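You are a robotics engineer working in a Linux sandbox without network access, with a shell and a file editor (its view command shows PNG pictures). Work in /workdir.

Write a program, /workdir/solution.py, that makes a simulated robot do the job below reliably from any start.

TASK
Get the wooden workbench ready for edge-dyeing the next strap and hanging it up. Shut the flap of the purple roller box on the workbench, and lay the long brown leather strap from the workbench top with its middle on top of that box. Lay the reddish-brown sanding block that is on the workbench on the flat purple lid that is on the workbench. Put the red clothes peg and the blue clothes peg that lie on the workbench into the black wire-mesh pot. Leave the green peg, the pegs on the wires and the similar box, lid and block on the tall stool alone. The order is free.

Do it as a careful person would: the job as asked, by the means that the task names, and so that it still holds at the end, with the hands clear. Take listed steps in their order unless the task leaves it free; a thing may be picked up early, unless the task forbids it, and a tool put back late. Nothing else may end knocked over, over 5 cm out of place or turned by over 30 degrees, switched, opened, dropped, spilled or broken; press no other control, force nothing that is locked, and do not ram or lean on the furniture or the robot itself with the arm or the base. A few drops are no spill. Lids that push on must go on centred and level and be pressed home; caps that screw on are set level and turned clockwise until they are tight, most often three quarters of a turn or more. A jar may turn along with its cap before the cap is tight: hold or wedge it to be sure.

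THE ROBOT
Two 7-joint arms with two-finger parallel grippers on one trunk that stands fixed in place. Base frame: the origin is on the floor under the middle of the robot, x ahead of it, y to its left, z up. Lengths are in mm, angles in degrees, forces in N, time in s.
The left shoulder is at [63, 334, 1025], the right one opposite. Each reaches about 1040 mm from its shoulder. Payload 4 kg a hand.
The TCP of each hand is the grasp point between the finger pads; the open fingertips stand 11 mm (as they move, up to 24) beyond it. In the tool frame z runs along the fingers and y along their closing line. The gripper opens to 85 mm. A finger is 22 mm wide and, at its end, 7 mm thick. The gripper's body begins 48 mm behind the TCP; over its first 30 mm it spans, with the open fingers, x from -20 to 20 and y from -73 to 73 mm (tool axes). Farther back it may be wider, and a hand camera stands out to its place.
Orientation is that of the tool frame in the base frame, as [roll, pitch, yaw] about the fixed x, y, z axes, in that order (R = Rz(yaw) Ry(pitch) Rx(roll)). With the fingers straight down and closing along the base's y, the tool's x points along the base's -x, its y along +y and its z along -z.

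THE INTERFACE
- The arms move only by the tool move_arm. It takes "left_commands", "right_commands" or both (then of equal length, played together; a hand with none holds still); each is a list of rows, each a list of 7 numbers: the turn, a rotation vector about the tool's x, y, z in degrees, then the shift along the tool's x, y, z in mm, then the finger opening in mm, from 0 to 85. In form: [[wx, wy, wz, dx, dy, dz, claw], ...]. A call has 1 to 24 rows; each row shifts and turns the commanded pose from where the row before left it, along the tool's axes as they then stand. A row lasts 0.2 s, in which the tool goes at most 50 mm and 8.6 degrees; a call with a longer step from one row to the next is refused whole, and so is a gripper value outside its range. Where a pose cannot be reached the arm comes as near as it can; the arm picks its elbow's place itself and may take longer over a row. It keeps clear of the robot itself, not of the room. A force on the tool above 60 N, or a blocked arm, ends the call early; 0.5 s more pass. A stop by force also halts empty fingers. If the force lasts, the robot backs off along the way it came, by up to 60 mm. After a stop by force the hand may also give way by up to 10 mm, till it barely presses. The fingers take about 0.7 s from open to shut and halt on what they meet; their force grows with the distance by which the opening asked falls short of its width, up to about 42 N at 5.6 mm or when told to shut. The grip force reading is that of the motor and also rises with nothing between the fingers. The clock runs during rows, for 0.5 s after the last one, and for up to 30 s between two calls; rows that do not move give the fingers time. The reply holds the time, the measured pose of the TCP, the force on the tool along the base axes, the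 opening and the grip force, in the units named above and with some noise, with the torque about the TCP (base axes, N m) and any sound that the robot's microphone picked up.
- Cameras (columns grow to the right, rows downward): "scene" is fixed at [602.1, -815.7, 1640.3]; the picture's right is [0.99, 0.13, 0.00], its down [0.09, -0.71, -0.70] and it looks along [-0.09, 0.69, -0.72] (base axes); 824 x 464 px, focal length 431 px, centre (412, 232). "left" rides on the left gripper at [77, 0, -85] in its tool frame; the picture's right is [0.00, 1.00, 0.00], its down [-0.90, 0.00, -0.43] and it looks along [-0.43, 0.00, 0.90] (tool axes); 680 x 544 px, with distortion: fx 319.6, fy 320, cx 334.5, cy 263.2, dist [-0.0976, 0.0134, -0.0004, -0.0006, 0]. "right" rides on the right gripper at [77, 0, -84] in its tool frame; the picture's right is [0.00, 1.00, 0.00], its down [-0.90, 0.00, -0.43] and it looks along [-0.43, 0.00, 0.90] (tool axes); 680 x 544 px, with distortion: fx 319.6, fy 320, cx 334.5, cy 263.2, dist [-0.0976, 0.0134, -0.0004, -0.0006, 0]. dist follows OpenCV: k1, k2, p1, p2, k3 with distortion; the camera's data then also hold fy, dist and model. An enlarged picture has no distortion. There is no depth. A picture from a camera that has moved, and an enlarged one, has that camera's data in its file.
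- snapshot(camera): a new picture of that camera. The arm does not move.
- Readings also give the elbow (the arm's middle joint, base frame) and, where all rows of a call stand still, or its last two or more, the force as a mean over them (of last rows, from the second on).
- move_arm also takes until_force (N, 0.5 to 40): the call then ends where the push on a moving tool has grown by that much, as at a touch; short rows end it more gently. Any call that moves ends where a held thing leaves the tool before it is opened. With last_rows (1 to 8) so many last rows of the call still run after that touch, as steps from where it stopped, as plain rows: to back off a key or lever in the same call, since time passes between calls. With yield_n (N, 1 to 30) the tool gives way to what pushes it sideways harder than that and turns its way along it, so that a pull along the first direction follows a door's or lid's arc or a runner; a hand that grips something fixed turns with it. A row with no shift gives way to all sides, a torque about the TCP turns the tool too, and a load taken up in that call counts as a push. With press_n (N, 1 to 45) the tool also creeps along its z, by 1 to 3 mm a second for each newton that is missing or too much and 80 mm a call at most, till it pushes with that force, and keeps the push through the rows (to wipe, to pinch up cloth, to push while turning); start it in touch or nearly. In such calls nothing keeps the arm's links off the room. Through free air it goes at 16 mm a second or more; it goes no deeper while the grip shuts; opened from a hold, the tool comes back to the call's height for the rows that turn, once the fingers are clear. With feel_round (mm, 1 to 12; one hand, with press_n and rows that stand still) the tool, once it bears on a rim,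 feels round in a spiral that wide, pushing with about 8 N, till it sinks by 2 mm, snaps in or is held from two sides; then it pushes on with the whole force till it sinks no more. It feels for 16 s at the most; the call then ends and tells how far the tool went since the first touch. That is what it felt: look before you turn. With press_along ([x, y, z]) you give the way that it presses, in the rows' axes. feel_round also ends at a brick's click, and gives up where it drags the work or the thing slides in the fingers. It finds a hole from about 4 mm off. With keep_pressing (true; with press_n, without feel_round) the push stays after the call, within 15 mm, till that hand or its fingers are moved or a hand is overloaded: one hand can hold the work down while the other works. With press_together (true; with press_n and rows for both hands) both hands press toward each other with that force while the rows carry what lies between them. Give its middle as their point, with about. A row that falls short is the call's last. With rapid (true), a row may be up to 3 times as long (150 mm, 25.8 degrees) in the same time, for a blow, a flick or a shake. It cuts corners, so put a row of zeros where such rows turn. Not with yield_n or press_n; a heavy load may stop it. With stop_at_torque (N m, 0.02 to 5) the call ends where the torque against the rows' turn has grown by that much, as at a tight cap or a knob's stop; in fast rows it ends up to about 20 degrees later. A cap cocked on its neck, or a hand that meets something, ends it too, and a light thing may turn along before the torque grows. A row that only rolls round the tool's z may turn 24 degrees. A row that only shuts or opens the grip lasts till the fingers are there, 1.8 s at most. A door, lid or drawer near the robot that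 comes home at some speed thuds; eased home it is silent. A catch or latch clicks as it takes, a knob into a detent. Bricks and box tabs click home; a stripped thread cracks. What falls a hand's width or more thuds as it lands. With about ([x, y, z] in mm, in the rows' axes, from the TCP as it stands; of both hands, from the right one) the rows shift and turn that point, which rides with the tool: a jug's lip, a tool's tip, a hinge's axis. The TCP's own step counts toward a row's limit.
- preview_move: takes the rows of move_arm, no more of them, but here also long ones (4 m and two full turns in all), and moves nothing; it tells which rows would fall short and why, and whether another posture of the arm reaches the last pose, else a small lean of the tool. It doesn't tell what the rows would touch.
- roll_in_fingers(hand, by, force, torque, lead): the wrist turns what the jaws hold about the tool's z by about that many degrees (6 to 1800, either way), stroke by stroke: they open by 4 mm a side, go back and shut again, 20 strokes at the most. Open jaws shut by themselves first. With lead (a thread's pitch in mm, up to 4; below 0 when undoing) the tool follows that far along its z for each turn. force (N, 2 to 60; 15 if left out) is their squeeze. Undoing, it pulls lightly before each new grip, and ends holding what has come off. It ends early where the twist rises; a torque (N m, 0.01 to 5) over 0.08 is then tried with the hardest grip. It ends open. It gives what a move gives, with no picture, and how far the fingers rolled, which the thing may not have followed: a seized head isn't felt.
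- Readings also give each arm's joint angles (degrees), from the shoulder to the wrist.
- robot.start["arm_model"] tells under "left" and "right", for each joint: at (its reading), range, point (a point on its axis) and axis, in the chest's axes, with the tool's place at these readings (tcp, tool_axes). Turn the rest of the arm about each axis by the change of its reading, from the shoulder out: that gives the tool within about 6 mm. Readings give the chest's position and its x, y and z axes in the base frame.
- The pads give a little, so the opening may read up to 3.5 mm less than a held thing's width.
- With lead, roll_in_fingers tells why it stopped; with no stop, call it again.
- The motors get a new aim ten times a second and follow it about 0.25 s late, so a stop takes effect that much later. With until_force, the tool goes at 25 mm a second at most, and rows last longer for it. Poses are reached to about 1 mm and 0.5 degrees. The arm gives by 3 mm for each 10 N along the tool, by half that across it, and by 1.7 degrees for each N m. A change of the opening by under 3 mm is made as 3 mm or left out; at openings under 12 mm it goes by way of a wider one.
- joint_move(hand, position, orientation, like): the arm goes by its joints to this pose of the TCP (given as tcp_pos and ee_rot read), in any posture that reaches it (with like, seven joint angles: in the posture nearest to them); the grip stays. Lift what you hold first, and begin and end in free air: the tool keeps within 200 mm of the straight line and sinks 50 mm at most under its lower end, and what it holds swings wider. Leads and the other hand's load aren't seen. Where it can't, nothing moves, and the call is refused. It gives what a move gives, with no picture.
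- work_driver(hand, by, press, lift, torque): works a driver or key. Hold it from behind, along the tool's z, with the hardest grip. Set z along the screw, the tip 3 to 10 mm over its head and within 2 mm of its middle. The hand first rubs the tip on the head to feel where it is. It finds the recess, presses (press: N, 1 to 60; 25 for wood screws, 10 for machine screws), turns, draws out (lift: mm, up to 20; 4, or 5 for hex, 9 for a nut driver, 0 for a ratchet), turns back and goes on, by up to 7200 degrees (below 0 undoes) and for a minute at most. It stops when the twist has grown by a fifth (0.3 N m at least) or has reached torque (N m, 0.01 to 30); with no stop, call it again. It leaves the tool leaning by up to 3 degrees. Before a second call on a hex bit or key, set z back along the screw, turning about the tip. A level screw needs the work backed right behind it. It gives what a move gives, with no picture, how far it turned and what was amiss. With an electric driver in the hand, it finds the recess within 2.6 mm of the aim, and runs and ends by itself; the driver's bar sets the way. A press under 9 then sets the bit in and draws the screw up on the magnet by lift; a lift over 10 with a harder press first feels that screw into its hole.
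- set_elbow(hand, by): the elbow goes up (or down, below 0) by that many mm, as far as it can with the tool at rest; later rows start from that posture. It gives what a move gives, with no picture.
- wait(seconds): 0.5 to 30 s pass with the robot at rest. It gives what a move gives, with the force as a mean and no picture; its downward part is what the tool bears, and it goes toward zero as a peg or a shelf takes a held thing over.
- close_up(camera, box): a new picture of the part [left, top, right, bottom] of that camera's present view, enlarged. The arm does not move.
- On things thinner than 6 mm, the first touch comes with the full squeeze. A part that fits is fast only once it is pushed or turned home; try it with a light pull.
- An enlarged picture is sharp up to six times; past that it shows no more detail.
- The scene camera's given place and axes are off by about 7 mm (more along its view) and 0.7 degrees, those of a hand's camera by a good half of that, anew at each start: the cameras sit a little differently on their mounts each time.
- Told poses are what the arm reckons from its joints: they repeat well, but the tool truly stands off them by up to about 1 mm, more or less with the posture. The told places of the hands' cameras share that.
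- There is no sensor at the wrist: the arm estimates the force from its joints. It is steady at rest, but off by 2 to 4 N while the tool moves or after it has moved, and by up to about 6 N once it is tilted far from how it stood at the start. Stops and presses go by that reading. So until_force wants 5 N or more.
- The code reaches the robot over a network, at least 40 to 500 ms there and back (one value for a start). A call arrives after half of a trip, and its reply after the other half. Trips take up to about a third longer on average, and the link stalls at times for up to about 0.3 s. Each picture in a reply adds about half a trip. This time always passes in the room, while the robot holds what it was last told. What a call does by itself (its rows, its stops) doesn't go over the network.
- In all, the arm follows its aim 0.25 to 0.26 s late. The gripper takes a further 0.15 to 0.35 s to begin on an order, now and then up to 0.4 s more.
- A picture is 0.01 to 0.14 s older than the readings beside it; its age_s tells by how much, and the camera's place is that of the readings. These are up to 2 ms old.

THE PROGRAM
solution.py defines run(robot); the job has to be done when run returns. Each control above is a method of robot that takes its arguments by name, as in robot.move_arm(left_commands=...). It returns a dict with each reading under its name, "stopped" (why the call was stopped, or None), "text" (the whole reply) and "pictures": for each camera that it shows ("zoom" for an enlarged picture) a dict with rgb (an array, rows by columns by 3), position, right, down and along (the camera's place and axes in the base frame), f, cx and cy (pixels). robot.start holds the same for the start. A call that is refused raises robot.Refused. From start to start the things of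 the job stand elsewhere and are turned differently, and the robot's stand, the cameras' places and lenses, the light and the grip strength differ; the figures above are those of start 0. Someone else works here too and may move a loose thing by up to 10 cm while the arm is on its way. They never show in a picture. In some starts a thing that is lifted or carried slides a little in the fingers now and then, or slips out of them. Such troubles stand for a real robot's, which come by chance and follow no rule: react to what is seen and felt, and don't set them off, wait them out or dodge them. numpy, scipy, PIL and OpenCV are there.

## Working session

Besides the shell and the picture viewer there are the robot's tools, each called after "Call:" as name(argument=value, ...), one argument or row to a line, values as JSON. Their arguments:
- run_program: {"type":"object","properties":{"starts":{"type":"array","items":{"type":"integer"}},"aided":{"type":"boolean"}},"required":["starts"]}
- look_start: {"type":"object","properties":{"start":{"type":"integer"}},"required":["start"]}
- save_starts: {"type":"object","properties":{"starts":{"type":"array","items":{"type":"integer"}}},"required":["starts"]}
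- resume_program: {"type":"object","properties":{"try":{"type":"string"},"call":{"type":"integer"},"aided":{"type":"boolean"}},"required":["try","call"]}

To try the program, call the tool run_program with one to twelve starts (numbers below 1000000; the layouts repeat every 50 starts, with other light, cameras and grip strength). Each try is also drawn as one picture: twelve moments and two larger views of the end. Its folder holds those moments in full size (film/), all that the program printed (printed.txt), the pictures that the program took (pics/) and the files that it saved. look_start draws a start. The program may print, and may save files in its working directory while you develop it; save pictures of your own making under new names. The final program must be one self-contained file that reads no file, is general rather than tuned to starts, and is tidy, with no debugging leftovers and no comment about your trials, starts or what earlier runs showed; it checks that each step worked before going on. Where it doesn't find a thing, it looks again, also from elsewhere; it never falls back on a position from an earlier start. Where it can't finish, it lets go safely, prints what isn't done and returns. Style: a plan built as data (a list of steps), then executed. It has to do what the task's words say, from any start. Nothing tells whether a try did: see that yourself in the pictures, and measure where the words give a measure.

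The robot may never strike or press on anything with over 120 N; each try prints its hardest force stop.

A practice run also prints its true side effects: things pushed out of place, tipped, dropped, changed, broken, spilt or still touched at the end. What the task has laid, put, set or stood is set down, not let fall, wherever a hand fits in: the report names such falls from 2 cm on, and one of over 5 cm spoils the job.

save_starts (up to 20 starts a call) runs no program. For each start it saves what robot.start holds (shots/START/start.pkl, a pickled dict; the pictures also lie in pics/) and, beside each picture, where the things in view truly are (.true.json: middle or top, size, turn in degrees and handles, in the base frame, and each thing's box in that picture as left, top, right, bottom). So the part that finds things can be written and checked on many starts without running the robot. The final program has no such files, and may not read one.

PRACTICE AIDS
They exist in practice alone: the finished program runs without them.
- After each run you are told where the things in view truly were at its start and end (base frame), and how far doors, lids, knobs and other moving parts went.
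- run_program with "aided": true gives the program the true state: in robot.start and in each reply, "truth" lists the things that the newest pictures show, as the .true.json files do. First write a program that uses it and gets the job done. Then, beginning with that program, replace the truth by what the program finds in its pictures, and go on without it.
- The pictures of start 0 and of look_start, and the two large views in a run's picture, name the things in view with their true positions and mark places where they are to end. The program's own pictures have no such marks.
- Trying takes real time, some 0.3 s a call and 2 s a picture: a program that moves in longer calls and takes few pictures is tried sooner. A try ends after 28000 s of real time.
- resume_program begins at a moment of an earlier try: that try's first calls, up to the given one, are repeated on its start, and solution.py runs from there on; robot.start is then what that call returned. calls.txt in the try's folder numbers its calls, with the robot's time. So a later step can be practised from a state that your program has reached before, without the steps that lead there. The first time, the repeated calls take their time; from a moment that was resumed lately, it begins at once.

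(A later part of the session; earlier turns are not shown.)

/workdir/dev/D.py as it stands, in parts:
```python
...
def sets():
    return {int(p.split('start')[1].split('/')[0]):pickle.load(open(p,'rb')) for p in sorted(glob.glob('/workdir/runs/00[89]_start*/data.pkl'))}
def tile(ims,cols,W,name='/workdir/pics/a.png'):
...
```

View /workdir/pics/a.png

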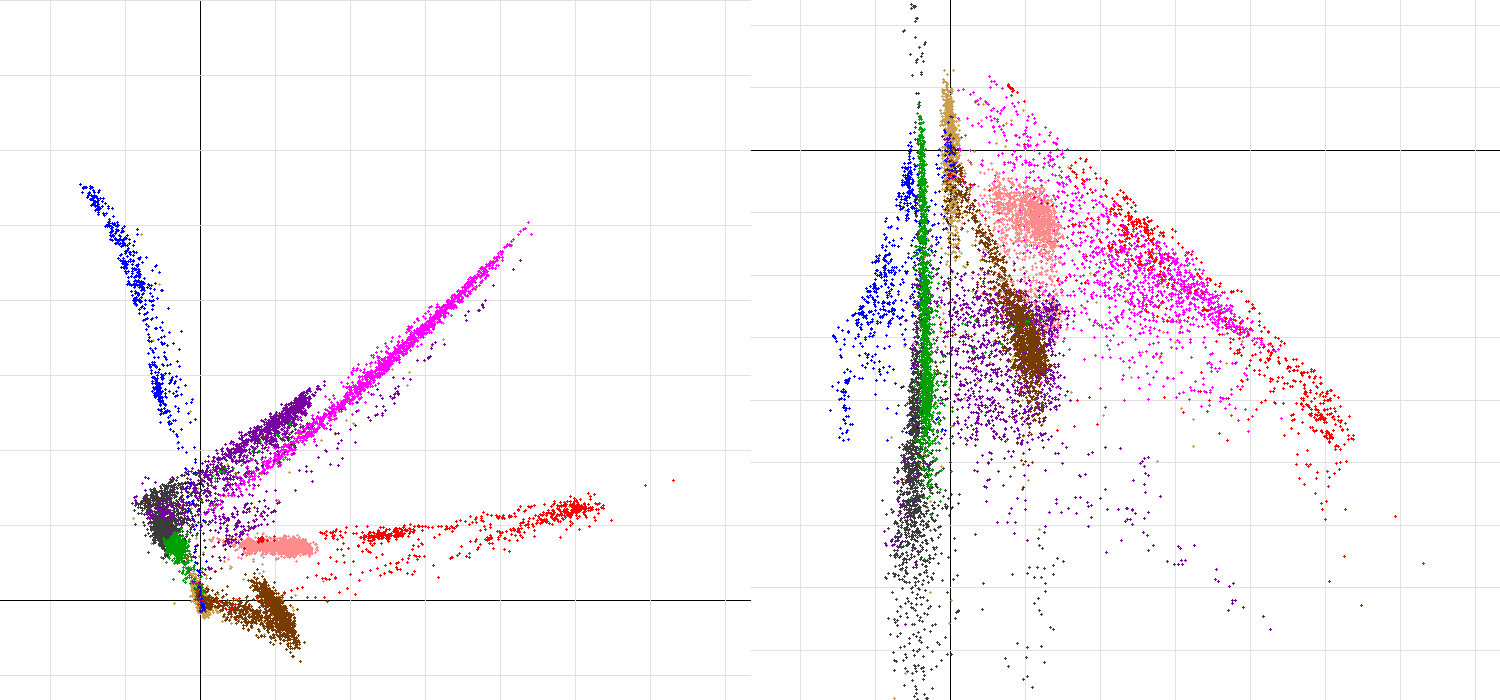

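```bash
cd /workdir && ls -la . parts dev && cat parts/10_head.py && cat parts/20_arms.py
```

```text
.:
total 56
drwxr-xr-x  8 agent agent  4096 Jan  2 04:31 .
drwxr-xr-x 22 root  root   4096 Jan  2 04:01 ..
drwxr-xr-x  2 agent agent  4096 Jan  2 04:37 dev
-rw-r--r--  1 agent agent   734 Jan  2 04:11 mont.py
drwxr-xr-x  2 agent agent  4096 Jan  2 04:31 parts
drwxr-xr-x  2 agent agent  4096 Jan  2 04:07 pics
drwxr-xr-x 18 agent agent  4096 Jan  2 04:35 runs
drwxr-xr-x 22 agent agent  4096 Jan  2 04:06 shots
-rw-r--r--  1 agent agent 10503 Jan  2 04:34 solution.py
drwxr-xr-x  3 agent agent  4096 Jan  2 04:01 start0
-rw-r--r--  1 agent agent   607 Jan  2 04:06 tab.py
-rw-r--r--  1 agent agent   964 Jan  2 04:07 truth.py

dev:
total 44
drwxr-xr-x 2 agent agent 4096 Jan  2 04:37 .
drwxr-xr-x 8 agent agent 4096 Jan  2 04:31 ..
-rw-r--r-- 1 agent agent  716 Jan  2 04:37 D.py
-rw-r--r-- 1 agent agent 1831 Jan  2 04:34 collect.py
-rw-r--r-- 1 agent agent 1170 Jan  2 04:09 e1.py
-rw-r--r-- 1 agent agent 1137 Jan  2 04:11 e2.py
-rw-r--r-- 1 agent agent 2049 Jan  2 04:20 e3.py
-rw-r--r-- 1 agent agent 2282 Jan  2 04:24 e4.py
-rw-r--r-- 1 agent agent 1717 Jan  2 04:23 lines.py
-rw-r--r-- 1 agent agent  813 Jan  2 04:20 vis.py
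-rw-r--r-- 1 agent agent 3852 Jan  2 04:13 xlib.py

parts:
total 20
drwxr-xr-x 2 agent agent 4096 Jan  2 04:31 .
drwxr-xr-x 8 agent agent 4096 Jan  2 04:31 ..
-rw-r--r-- 1 agent agent 3641 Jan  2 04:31 10_head.py
-rw-r--r-- 1 agent agent 5031 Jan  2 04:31 20_arms.py
"""Ready the workbench: shut the roller box, pegs into the pot, block on the lid, strap across the box.

Lengths are in mm, angles in degrees, forces in N.
A hand's pose is [x, y, z, yaw, pitch, roll]: the middle of the shut fingertips, the heading of the
tool's x, the lean of the fingers toward that heading, and their lean to the left of it.
A thing's place is [x, y, yaw] on the bench.
"""
import itertools
from dataclasses import dataclass

import cv2
import numpy as np
from scipy import ndimage, optimize
from scipy.spatial import ConvexHull
from scipy.spatial.transform import Rotation

HANDS = ("left", "right")
UP = np.array([0.0, 0.0, 1.0])

TIP = 24.0              # shut fingertips beyond the TCP
OPEN = 85.0
TRAVEL = 140.0          # fingertips over the bench on their way, above all that stands in the work area


class Trouble(Exception):
    """An attempt at a step did not work out."""


# ---------------------------------------------------------------- geometry

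def heading(angle):
    a = np.radians(angle)
    return np.stack([np.cos(a), np.sin(a)], -1)


def bearing(vector):
    return np.degrees(np.arctan2(vector[..., 1], vector[..., 0]))


def wrap(angle, period=360.0):
    return (angle + period / 2) % period - period / 2


def norm(vector):
    return np.linalg.norm(vector, axis=-1)


def turned(points, angle):
    c, s = np.cos(np.radians(angle)), np.sin(np.radians(angle))
    return np.stack([c * points[..., 0] - s * points[..., 1], s * points[..., 0] + c * points[..., 1]], -1)


def to_bench(place, points):
    return place[..., :2] + turned(np.asarray(points, float), place[..., 2])


def to_thing(place, points):
    return turned(points[..., :2] - place[:2], -place[2])


def at_height(points, z):
    return np.concatenate([points, np.broadcast_to(z, points.shape[:-1])[..., None]], -1)


def grid(*axes):
    return np.array(list(itertools.product(*axes)), float)


def tool_axes(pose):
    angles = np.stack([180 + pose[..., 5], -pose[..., 4], pose[..., 3]], -1)
    return Rotation.from_euler("xyz", angles, degrees=True).as_matrix()


def lifted(pose, by):
    return pose + [0, 0, by, 0, 0, 0]


def tip_shortfall(opening):
    """How far the fingertips stand behind their shut place at this opening."""
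    link = 57.15
    return link - np.sqrt(link ** 2 - (opening / 2 - 6) ** 2)


def fingertip_corners(opening):
    half = opening / 2
    return grid([-11, 11], [-half - 7, -half, half, half + 7], [-tip_shortfall(opening)])


def lowest_corner(pose, opening):
    """Height of the lowest fingertip corner over the pose's point."""
    return (tool_axes(pose)[..., 2, :] @ fingertip_corners(opening).T).min(-1)


def hand_points(opening):
    """Points on the outside of the hand, in tool axes from the pose's point."""
    half, short = opening / 2, tip_shortfall(opening)
    knuckle = 63 + 10 * opening / OPEN
    profile = [(11, half + 7, short), (11, half + 13, short + 15), (12, half + 17, short + 28),
               (14, half + 32, short + 43), (14, (half + 32 + knuckle) / 2, short / 2 + 62),
               (14, knuckle, 82), (14, knuckle - 3, 100), (20, half + 10, short + 45), (20, 25, 75)]
    fingers = [grid([-x, 0, x], [-y, y], [-back]) for x, y, back in profile]
    rings = [at_height(radius * heading(np.arange(0, 360, 30)), -back)
             for radius, back in ((40, 100), (45, 130), (48, 170), (48, 240), (50, 330))]
    fittings = [grid([55, 80, 108], [-24, 0, 24], [-95, -145]), grid([-62], [-22, 22], [-105, -150]),
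                grid([90], [-45, 0, 45], [-190, -230])]
    return np.concatenate([fingertip_corners(opening)] + fingers + rings + fittings)


# ---------------------------------------------------------------- arms

class Arms:
    """Moves the hands through poses and keeps the latest readings."""

    STRETCH_MARGIN = 7.0
    WRIST_TURN = 130.0

    def __init__(self, robot):
        self.robot = robot
        self.reading = robot.start
        self.pose, self.opening, self.shoulder, self.span, self.wrist = {}, {}, {}, {}, {}
        for hand in HANDS:
            model = robot.start["arm_model"][hand]
            joints = np.array(model["point"]) + robot.start["chest position"]
            self.shoulder[hand] = np.append(joints[0, :2], joints[1, 2])
            self.span[hand] = norm(joints[3] - joints[1]) + norm(joints[5] - joints[3]) - self.STRETCH_MARGIN
            self.wrist[hand] = norm(np.subtract(model["tcp"], model["point"][5])) + TIP
            self.opening[hand] = OPEN
            wound = model["axis"][6][2] * model["at"][6]
            self.pose[hand] = self.measured(hand, near_yaw=wound)

    def measured(self, hand, near_yaw=None):
        roll, pitch, yaw = self.reading[hand + "_ee_rot"]
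        near_yaw = self.pose[hand][3] if near_yaw is None else near_yaw
        pose = np.array([*self.reading[hand + "_tcp_pos"], near_yaw + wrap(yaw - near_yaw), -pitch, wrap(roll - 180)])
        pose[:3] += TIP * tool_axes(pose)[:, 2]
        return pose

    def width(self, hand):
        return self.reading[hand + "_grip_width"]

    def heard(self, sound):
        return any(line.startswith("heard") and sound in line for line in self.reading["text"].splitlines())

    def spare_reach(self, hand, pose):
        """How much farther the arm could stretch; negative where the pose is out of reach."""
        arm = pose[..., :3] - self.wrist[hand] * tool_axes(pose)[..., 2] - self.shoulder[hand]
        wound_up = np.abs(pose[..., 3] - bearing(arm)) > self.WRIST_TURN
        return np.where(wound_up, -1e3, self.span[hand] - norm(arm))

    def within_reach(self, hand, pose):
        """The pose, with the fingers leaning away from the shoulder as far as the arm's length demands."""
        away = heading(bearing(pose[:2] - self.shoulder[hand][:2]) - pose[3])
        options = pose + np.arange(0, 50, 0.5)[:, None] * [0, 0, 0, 0, *away]
        return options[np.argmax(self.spare_reach(hand, options) >= -1)]

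    def move(self, targets, step=40.0, opening=None, **options):
        """Goes straight to {hand: pose}; tells whether the whole way was gone without a stop."""
        count = 1
        for hand, target in targets.items():
            way = target - self.pose[hand]
            count = max(count, np.ceil(norm(way[:3]) / step), np.ceil(norm(way[3:]) / 7.0))
            if opening is not None:
                self.opening[hand] = opening
        shares = np.arange(1, count + 1) / count
        paths = {hand: [self.within_reach(hand, self.pose[hand] + s * (target - self.pose[hand])) for s in shares]
                 for hand, target in targets.items()}
        return all(self.play({hand: path[i:i + 24] for hand, path in paths.items()}, **options)
                   for i in range(0, int(count), 24))

    def play(self, paths, **options):
        commands = {}
        for hand, path in paths.items():
            poses = np.array([self.pose[hand], *path])
            axes = tool_axes(poses)
            shifts = np.einsum("nij,ni->nj", axes[:-1], np.diff(poses[:, :3] - TIP * axes[:, :, 2], axis=0))
            turns = Rotation.from_matrix(axes[:-1].transpose(0, 2, 1) @ axes[1:]).as_rotvec(degrees=True)
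            commands[hand + "_commands"] = np.c_[turns, shifts, np.full(len(path), self.opening[hand])].tolist()
        self.reading = self.robot.move_arm(**commands, **options)
        for hand, path in paths.items():
            self.pose[hand] = path[-1]
            error = self.measured(hand) - path[-1]
            if self.reading["stopped"] or norm(error[:3]) > 2.5 or norm(error[3:]) > 1.5:
                self.pose[hand] = path[-1] + error
        return not self.reading["stopped"]

    def go(self, targets, **options):
        """A move through free air, which has to arrive."""
        for _ in range(2):
            if not self.move(targets, **options):
                raise Trouble("a move was stopped: " + self.reading["stopped"])
            if all(norm((self.pose[h] - self.within_reach(h, t))[:3]) < 1 for h, t in targets.items()):
                return
        if any(norm((self.pose[h] - t)[:3]) > 8 for h, t in targets.items()):
            raise Trouble("a hand did not get to its place")

    def feel(self, hand, target, force=6.0):
        """Goes gently toward the target; tells whether the hand touched something on the way."""
        return not self.move({hand: target}, step=4.0, until_force=force)

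    def grip(self, hands, opening):
        for hand in hands:
            self.opening[hand] = opening
        self.play({hand: [self.pose[hand]] * 3 for hand in hands})

    def raise_elbow(self, hand):
        self.reading = self.robot.set_elbow(hand=hand, by=300)
```

```bash
cd /workdir && cat dev/collect.py dev/D.py dev/vis.py truth.py mont.py; ls runs
```

```text
import pickle
np.set_printoptions(precision=1, suppress=True, linewidth=200)
def run(robot):
    A=Arms(robot); data=[]; TR={}
    def upd(T):
        for t in T:
            n=t['name']
            if n=='clothes peg':
                if t['centre'][2]>830: continue
                n='peg%d'%round(t['centre'][1]/50)
            TR[n]=t
    upd(robot.start['truth'])
    def snap(h,tag):
        r=robot.snapshot(camera=h); P=r['pictures'][h]; upd(r['truth'])
        data.append(dict(tag=tag,hand=h,pic=P,truth=r['truth'],tcp=A.reading[h+'_tcp_pos'],rot=A.reading[h+'_ee_rot'],width=A.width(h),keys=list(r.keys())))
    def go(t,**k):
        try: A.go(t,**k)
        except Trouble as e: print('TROUBLE',e)
    S={'left':1,'right':-1}
    go({h:np.array([450,S[h]*330,1130,0,10,0.]) for h in HANDS})
    for h in HANDS:
        try: A.raise_elbow(h)
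        except robot.Refused as e: print('REF',e)
    for k,(x,y,z,p) in enumerate(((450,330,1100,35),(660,170,1070,22),(660,400,1070,22))):
        go({h:np.array([x,S[h]*y,z,0,p,0.]) for h in HANDS})
        for h in HANDS: snap(h,f'survey{k}')
    park={h:np.array([420,S[h]*400,1100,0,25,0.]) for h in HANDS}
    go(park)
    for n,t in list(TR.items()):
        if n in('roller box','pen pot','sanding block','roller box lid') or n.startswith('peg') and n!='peg jaw':
            c=t['centre']; h='left' if c[1]>60 else 'right'
            yaw=-72 if n.startswith('peg') else (wrap(t['yaw'],180) if n!='pen pot' else 0)
            go({h:np.array([c[0],c[1],945 if n!='pen pot' else 935,yaw,0,0.])},opening=85 if n[0]=='s' or 'lid' in n else 44 if n.startswith('peg') else 0)
            snap(h,n)
            o='left' if h=='right' else 'right'
            go({h:park[h]})
    pickle.dump(dict(data=data,start={k:v for k,v in robot.start.items()}),open('data.pkl','wb'))
import pickle,glob,numpy as np,cv2,sys
sys.path.insert(0,'/workdir')
def sets():
    return {int(p.split('start')[1].split('/')[0]):pickle.load(open(p,'rb')) for p in sorted(glob.glob('/workdir/runs/00[89]_start*/data.pkl'))}
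def tile(ims,cols,W,name='/workdir/pics/a.png'):
    ims=[cv2.resize(i,(W,int(i.shape[0]*W/i.shape[1])),interpolation=cv2.INTER_AREA) for i in ims]
    ims=[np.dstack([i]*3) if i.ndim==2 else i for i in ims]
    rows=[]
    for k in range(0,len(ims),cols):
        r=ims[k:k+cols]; H=max(i.shape[0] for i in r)
        rows.append(np.hstack([cv2.copyMakeBorder(i,0,H-i.shape[0],0,0,0) for i in r]+[np.zeros((H,W,3),np.uint8)]*(cols-len(r))))
    cv2.imwrite(name,np.vstack(rows)[:,:,::-1])
import numpy as np, cv2, json
def load(path):
    P=json.load(open(path.replace('.png','.json'))); P={k:(np.array(v) if isinstance(v,list) else v) for k,v in P.items()}
    P['rgb']=cv2.imread(path)[:,:,::-1].copy(); return P
def proj(P,X):
    d=np.asarray(X,float)-P['position']; z=d@P['along']; a=d@P['right']/z; b=d@P['down']/z
    if 'dist' in P:
        k1,k2,p1,p2,k3=P['dist']; r=a*a+b*b; s=1+k1*r+k2*r*r+k3*r**3
        a,b=a*s+2*p1*a*b+p2*(r+2*a*a), b*s+p1*(r+2*b*b)+2*p2*a*b
    return np.stack([P['cx']+P['f']*a,P['cy']+P.get('fy',P['f'])*b],-1)
def ortho(P,x0,x1,y0,y1,z,res):
    X,Y=np.meshgrid(np.arange(x1,x0,-res),np.arange(y1,y0,-res),indexing='ij')
    uv=proj(P,np.stack([X,Y,np.full_like(X,z,float)],-1)).astype(np.float32)
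    return cv2.remap(P['rgb'],uv[...,0],uv[...,1],cv2.INTER_CUBIC)
import json,pickle,glob,numpy as np
def truth(i):
    th={}
    for c in ('scene','left','right'):
        for t in json.load(open(f'shots/{i}/pics/000_{c}.true.json'))['things']:
            th[(t['name'],tuple(t['centre']))]=t
    return list(th.values())
def start(i): return pickle.load(open(f'shots/{i}/start.pkl','rb'))
def ids(): return sorted(int(p.split('/')[1]) for p in glob.glob('shots/*'))
if __name__=='__main__':
  for i in ids():
    T=truth(i); o=f'{i:2d}'
    for n,a in (('19 mm leather strap','strap'),('roller box','box'),('roller box lid','lid'),('sanding block','blk'),('pen pot','pot')):
        for t in T:
            if t['name']==n: o+=f" {a} {t['centre'][0]:.0f},{t['centre'][1]:.0f}"+(f" y{t['yaw']:.0f}" if 'yaw' in t and a!='pot' else '')
    o+=' other '+str({t['name'] for t in T}-{'19 mm leather strap','roller box','roller box lid','sanding block','pen pot','clothes peg','peg jaw','dye roller','roller box flap'})
    print(o)
import sys,cv2,numpy as np,glob
# mont.py dir cols width n1 n2 ...
d=sys.argv[1]; cols=int(sys.argv[2]); W=int(sys.argv[3]); ims=[]
for n in sys.argv[4:]:
    f=sorted(glob.glob(f'{d}/pics/{int(n):03d}_*.png') if n.isdigit() else glob.glob(f'{d}/{n}'))
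    for g in f:
        im=cv2.imread(g); im=cv2.resize(im,(W,int(im.shape[0]*W/im.shape[1])),interpolation=cv2.INTER_AREA)
        cv2.putText(im,g.split('/')[-1][:-4],(4,14),0,0.5,(0,255,255),1); ims.append(im)
rows=[]
for k in range(0,len(ims),cols):
    r=ims[k:k+cols]; H=max(i.shape[0] for i in r)
    r=[cv2.copyMakeBorder(i,0,H-i.shape[0],0,0,0) for i in r]+[np.zeros((H,W,3),np.uint8)]*(cols-len(r))
    rows.append(np.hstack(r))
cv2.imwrite('pics/a.png',np.vstack(rows))
002_start1
003_start5
004_start9
005_start17
006_start3
007_start17
008_start1
009_start0
009_start15
009_start19
009_start3
009_start52
009_start55
009_start61
009_start8
009_start9
```

```bash
cd /workdir && python3 -c "
import sys; sys.path.insert(0,'dev')
from D import *
S=sets()
d=S[9]['data']
print([(x['tag'],x['hand']) for x in d])
tile([x['pic']['rgb'] for x in d],4,500)
for t in S[9]['start']['truth']: print(t)
"
```

```text
[('survey0', 'left'), ('survey0', 'right'), ('survey1', 'left'), ('survey1', 'right'), ('survey2', 'left'), ('survey2', 'right'), ('sanding block', 'left'), ('roller box lid', 'left'), ('peg-4', 'right'), ('pen pot', 'right'), ('peg-6', 'right'), ('roller box', 'right')]
{'name': 'sanding block', 'centre': [821.0, 167.0, 808.0], 'size': [115.0, 54.0, 17.0], 'yaw': 69.0, 'tilt': 0, 'foot_top_z': [800.0, 817.0]}
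{'name': 'roller box lid', 'centre': [640.0, 248.0, 810.0], 'size': [118.0, 98.0, 20.0], 'yaw': 94.0, 'tilt': 0, 'foot_top_z': [800.0, 820.0]}
{'name': 'clothes peg', 'centre': [790.0, -179.0, 806.0], 'size': [13.0, 27.0, 62.0], 'yaw': -43.0, 'tilt': 90, 'foot_top_z': [800.0, 813.0]}
{'name': 'pen pot', 'centre': [699.0, -178.0, 849.0], 'size': [80.0, 80.0, 98.0], 'yaw': -90.0, 'tilt': 0, 'foot_top_z': [800.0, 898.0]}
{'name': 'clothes peg', 'centre': [790.0, -299.0, 806.0], 'size': [13.0, 27.0, 62.0], 'yaw': -45.0, 'tilt': 90, 'foot_top_z': [800.0, 813.0]}
{'name': 'roller box flap', 'centre': [642.0, -122.0, 858.0], 'moves': 'turns', 'axis': [0.99, 0.15, 0.0], 'pivot': [648.0, -109.0, 831.0], 'now': 115.0, 'shut_open': [0.0, 115.0]}
{'name': '19 mm leather strap', 'centre': [886.0, 85.0, 801.0], 'corners': [[904.0, 525.0, 801.0], [885.0, 525.0, 801.0], [885.0, -355.0, 801.0], [904.0, -355.0, 801.0]], 'top_z': 801.0, 'own_corners': [[870.0, -71.0, 801.0], [904.0, -355.0, 801.0], [904.0, 525.0, 801.0], [885.0, 525.0, 801.0]], 'lies_open': 1.0}
{'name': 'roller box', 'centre': [640.0, -57.0, 816.0], 'size': [112.0, 92.0, 32.0], 'yaw': 98.0, 'tilt': 0, 'foot_top_z': [800.0, 832.0]}
{'name': 'dye roller', 'centre': [636.0, -34.0, 821.0], 'moves': 'turns', 'axis': [-0.99, -0.15, 0.0], 'pivot': [637.0, -34.0, 821.0], 'now': -0.0, 'shut_open': [0.0, 360.0]}
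```

View /workdir/pics/a.png

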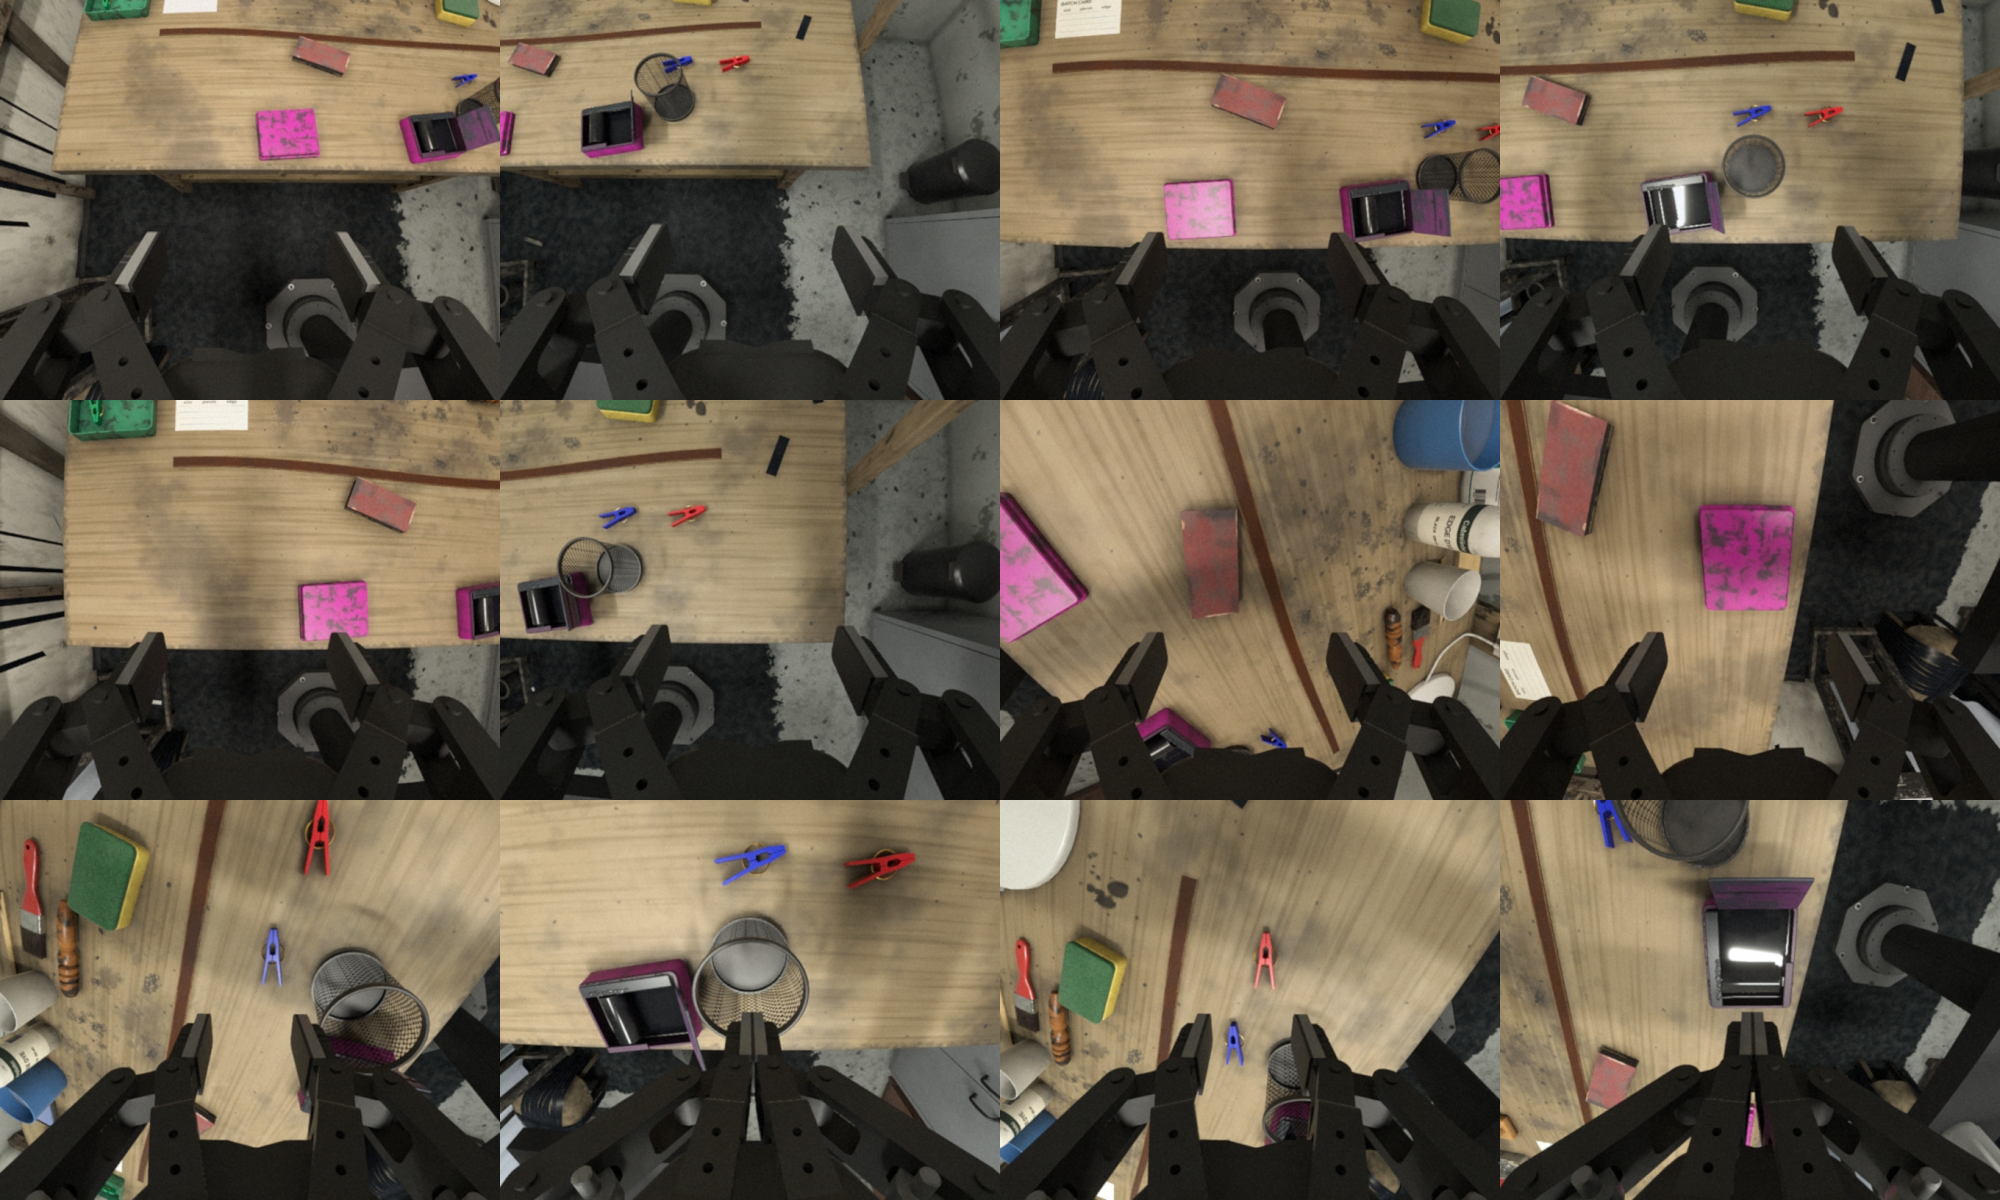

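```bash
cd /workdir && ls runs/006_start3/pics | grep png | tr '\n' ' '; cat dev/e3.py; python3 mont.py runs/006_start3 4 500 'pics/*_right.png' 
```

```text
000_left.png 000_right.png 000_scene.png 006_right.png 011_zoom.png 016_zoom.png 018_zoom.png 020_zoom.png 023_zoom.png 024_right.png 027_right.png 030_right.png 033_right.png 036_zoom.png 037_right.png 041_right.png 046_right.png 048_right.png 049_zoom.png 053_right.png 054_zoom.png 057_zoom.png 058_right.png 061_zoom.png 063_right.png def hd(a): return np.array([np.cos(np.radians(a)),np.sin(np.radians(a)),0])
def run(robot):
    x=X(robot)
    box=x.thing('roller box'); pot=np.array(x.thing('pen pot')['centre'])
    pegs=sorted([np.array(t['centre']) for t in x.truth if t['name']=='clothes peg'],key=lambda p:p[1])
    x.unwind('right'); h='right'
    x.go(h,[620,-250,1080],down(0,15,0))
    u=hd(box['yaw']); v=hd(box['yaw']+90); c=np.array(box['centre']); c[2]=831
    hinge=c-53*u+7*v
    yaw=(box['yaw']+90)%180-90
    R=down(yaw); Z=np.array([0,0,1.])
    def tip(a,z): return hinge+a*u+(z+24)*Z
    x.go(h,tip(-50,120),R,g=0); x.go(h,tip(-50,35),R); x.snap(h)
    for a in (-30,-20,-10,0,10,20):
        x.go(h,tip(a,35),R,step=5,tag=f'a{a}'); 
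        if a in(-10,20): x.zoom(c+[0,0,20],55)
    x.go(h,tip(40,35),R,step=5); x.zoom(c+[0,0,20],55)
    x.go(h,tip(40,-8),R,step=4,until_force=8); print(x.last['text'].split('chest axes')[1]); x.zoom(c+[0,0,20],55)
    x.go(h,tip(40,120),R); x.zoom(c+[0,0,20],55); x.snap(h)
    # peg 1: top grasp, let go at the rim
    p=pegs[1].copy(); R=down(-72)
    p[2]=826; x.go(h,p+[0,0,130],R,g=40); x.go(h,p,R); x.snap(h); x.go(h,g=0); x.snap(h)
    x.go(h,p+[0,0,140],R); x.go(h,[pot[0],pot[1],966],R); x.snap(h)
    x.go(h,[pot[0],pot[1],850],R,step=5,until_force=5); x.zoom(pot,70); x.snap(h)
    x.go(h,[pot[0],pot[1],925],R); x.go(h,g=35); x.go(h,[pot[0],pot[1],1000],R); x.snap(h)
    print(x.last['text'].split('chest axes')[1])
    # peg 2: leaning grasp on the handles
    a=55; R=down(-72,a,-72); w=36
    apex=pegs[0]+hd(-72)*(-24); apex[2]=801.5
    lo=R@[-11,0,ext(15)]
    p=apex-lo
    x.go(h,p+[0,0,170],R,g=w); x.go(h,p+[0,0,30],R); x.go(h,p,R,step=10); x.snap(h); x.go(h,g=0); x.snap(h); x.zoom(pegs[0],50)
    x.go(h,p+[0,0,170],R); R=down(-72); q=pot-hd(-72)*8
    x.go(h,[q[0],q[1],990],R); x.snap(h); x.zoom([q[0],q[1],950],70)
    x.go(h,[q[0],q[1],850],R,step=5,until_force=5); x.zoom(pot,70); x.snap(h)
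    p,_=x.pose(h); x.go(h,p+[0,0,6],R); x.go(h,g=26); x.zoom(pot,70); x.go(h,p+[0,0,120],R); x.snap(h)
```

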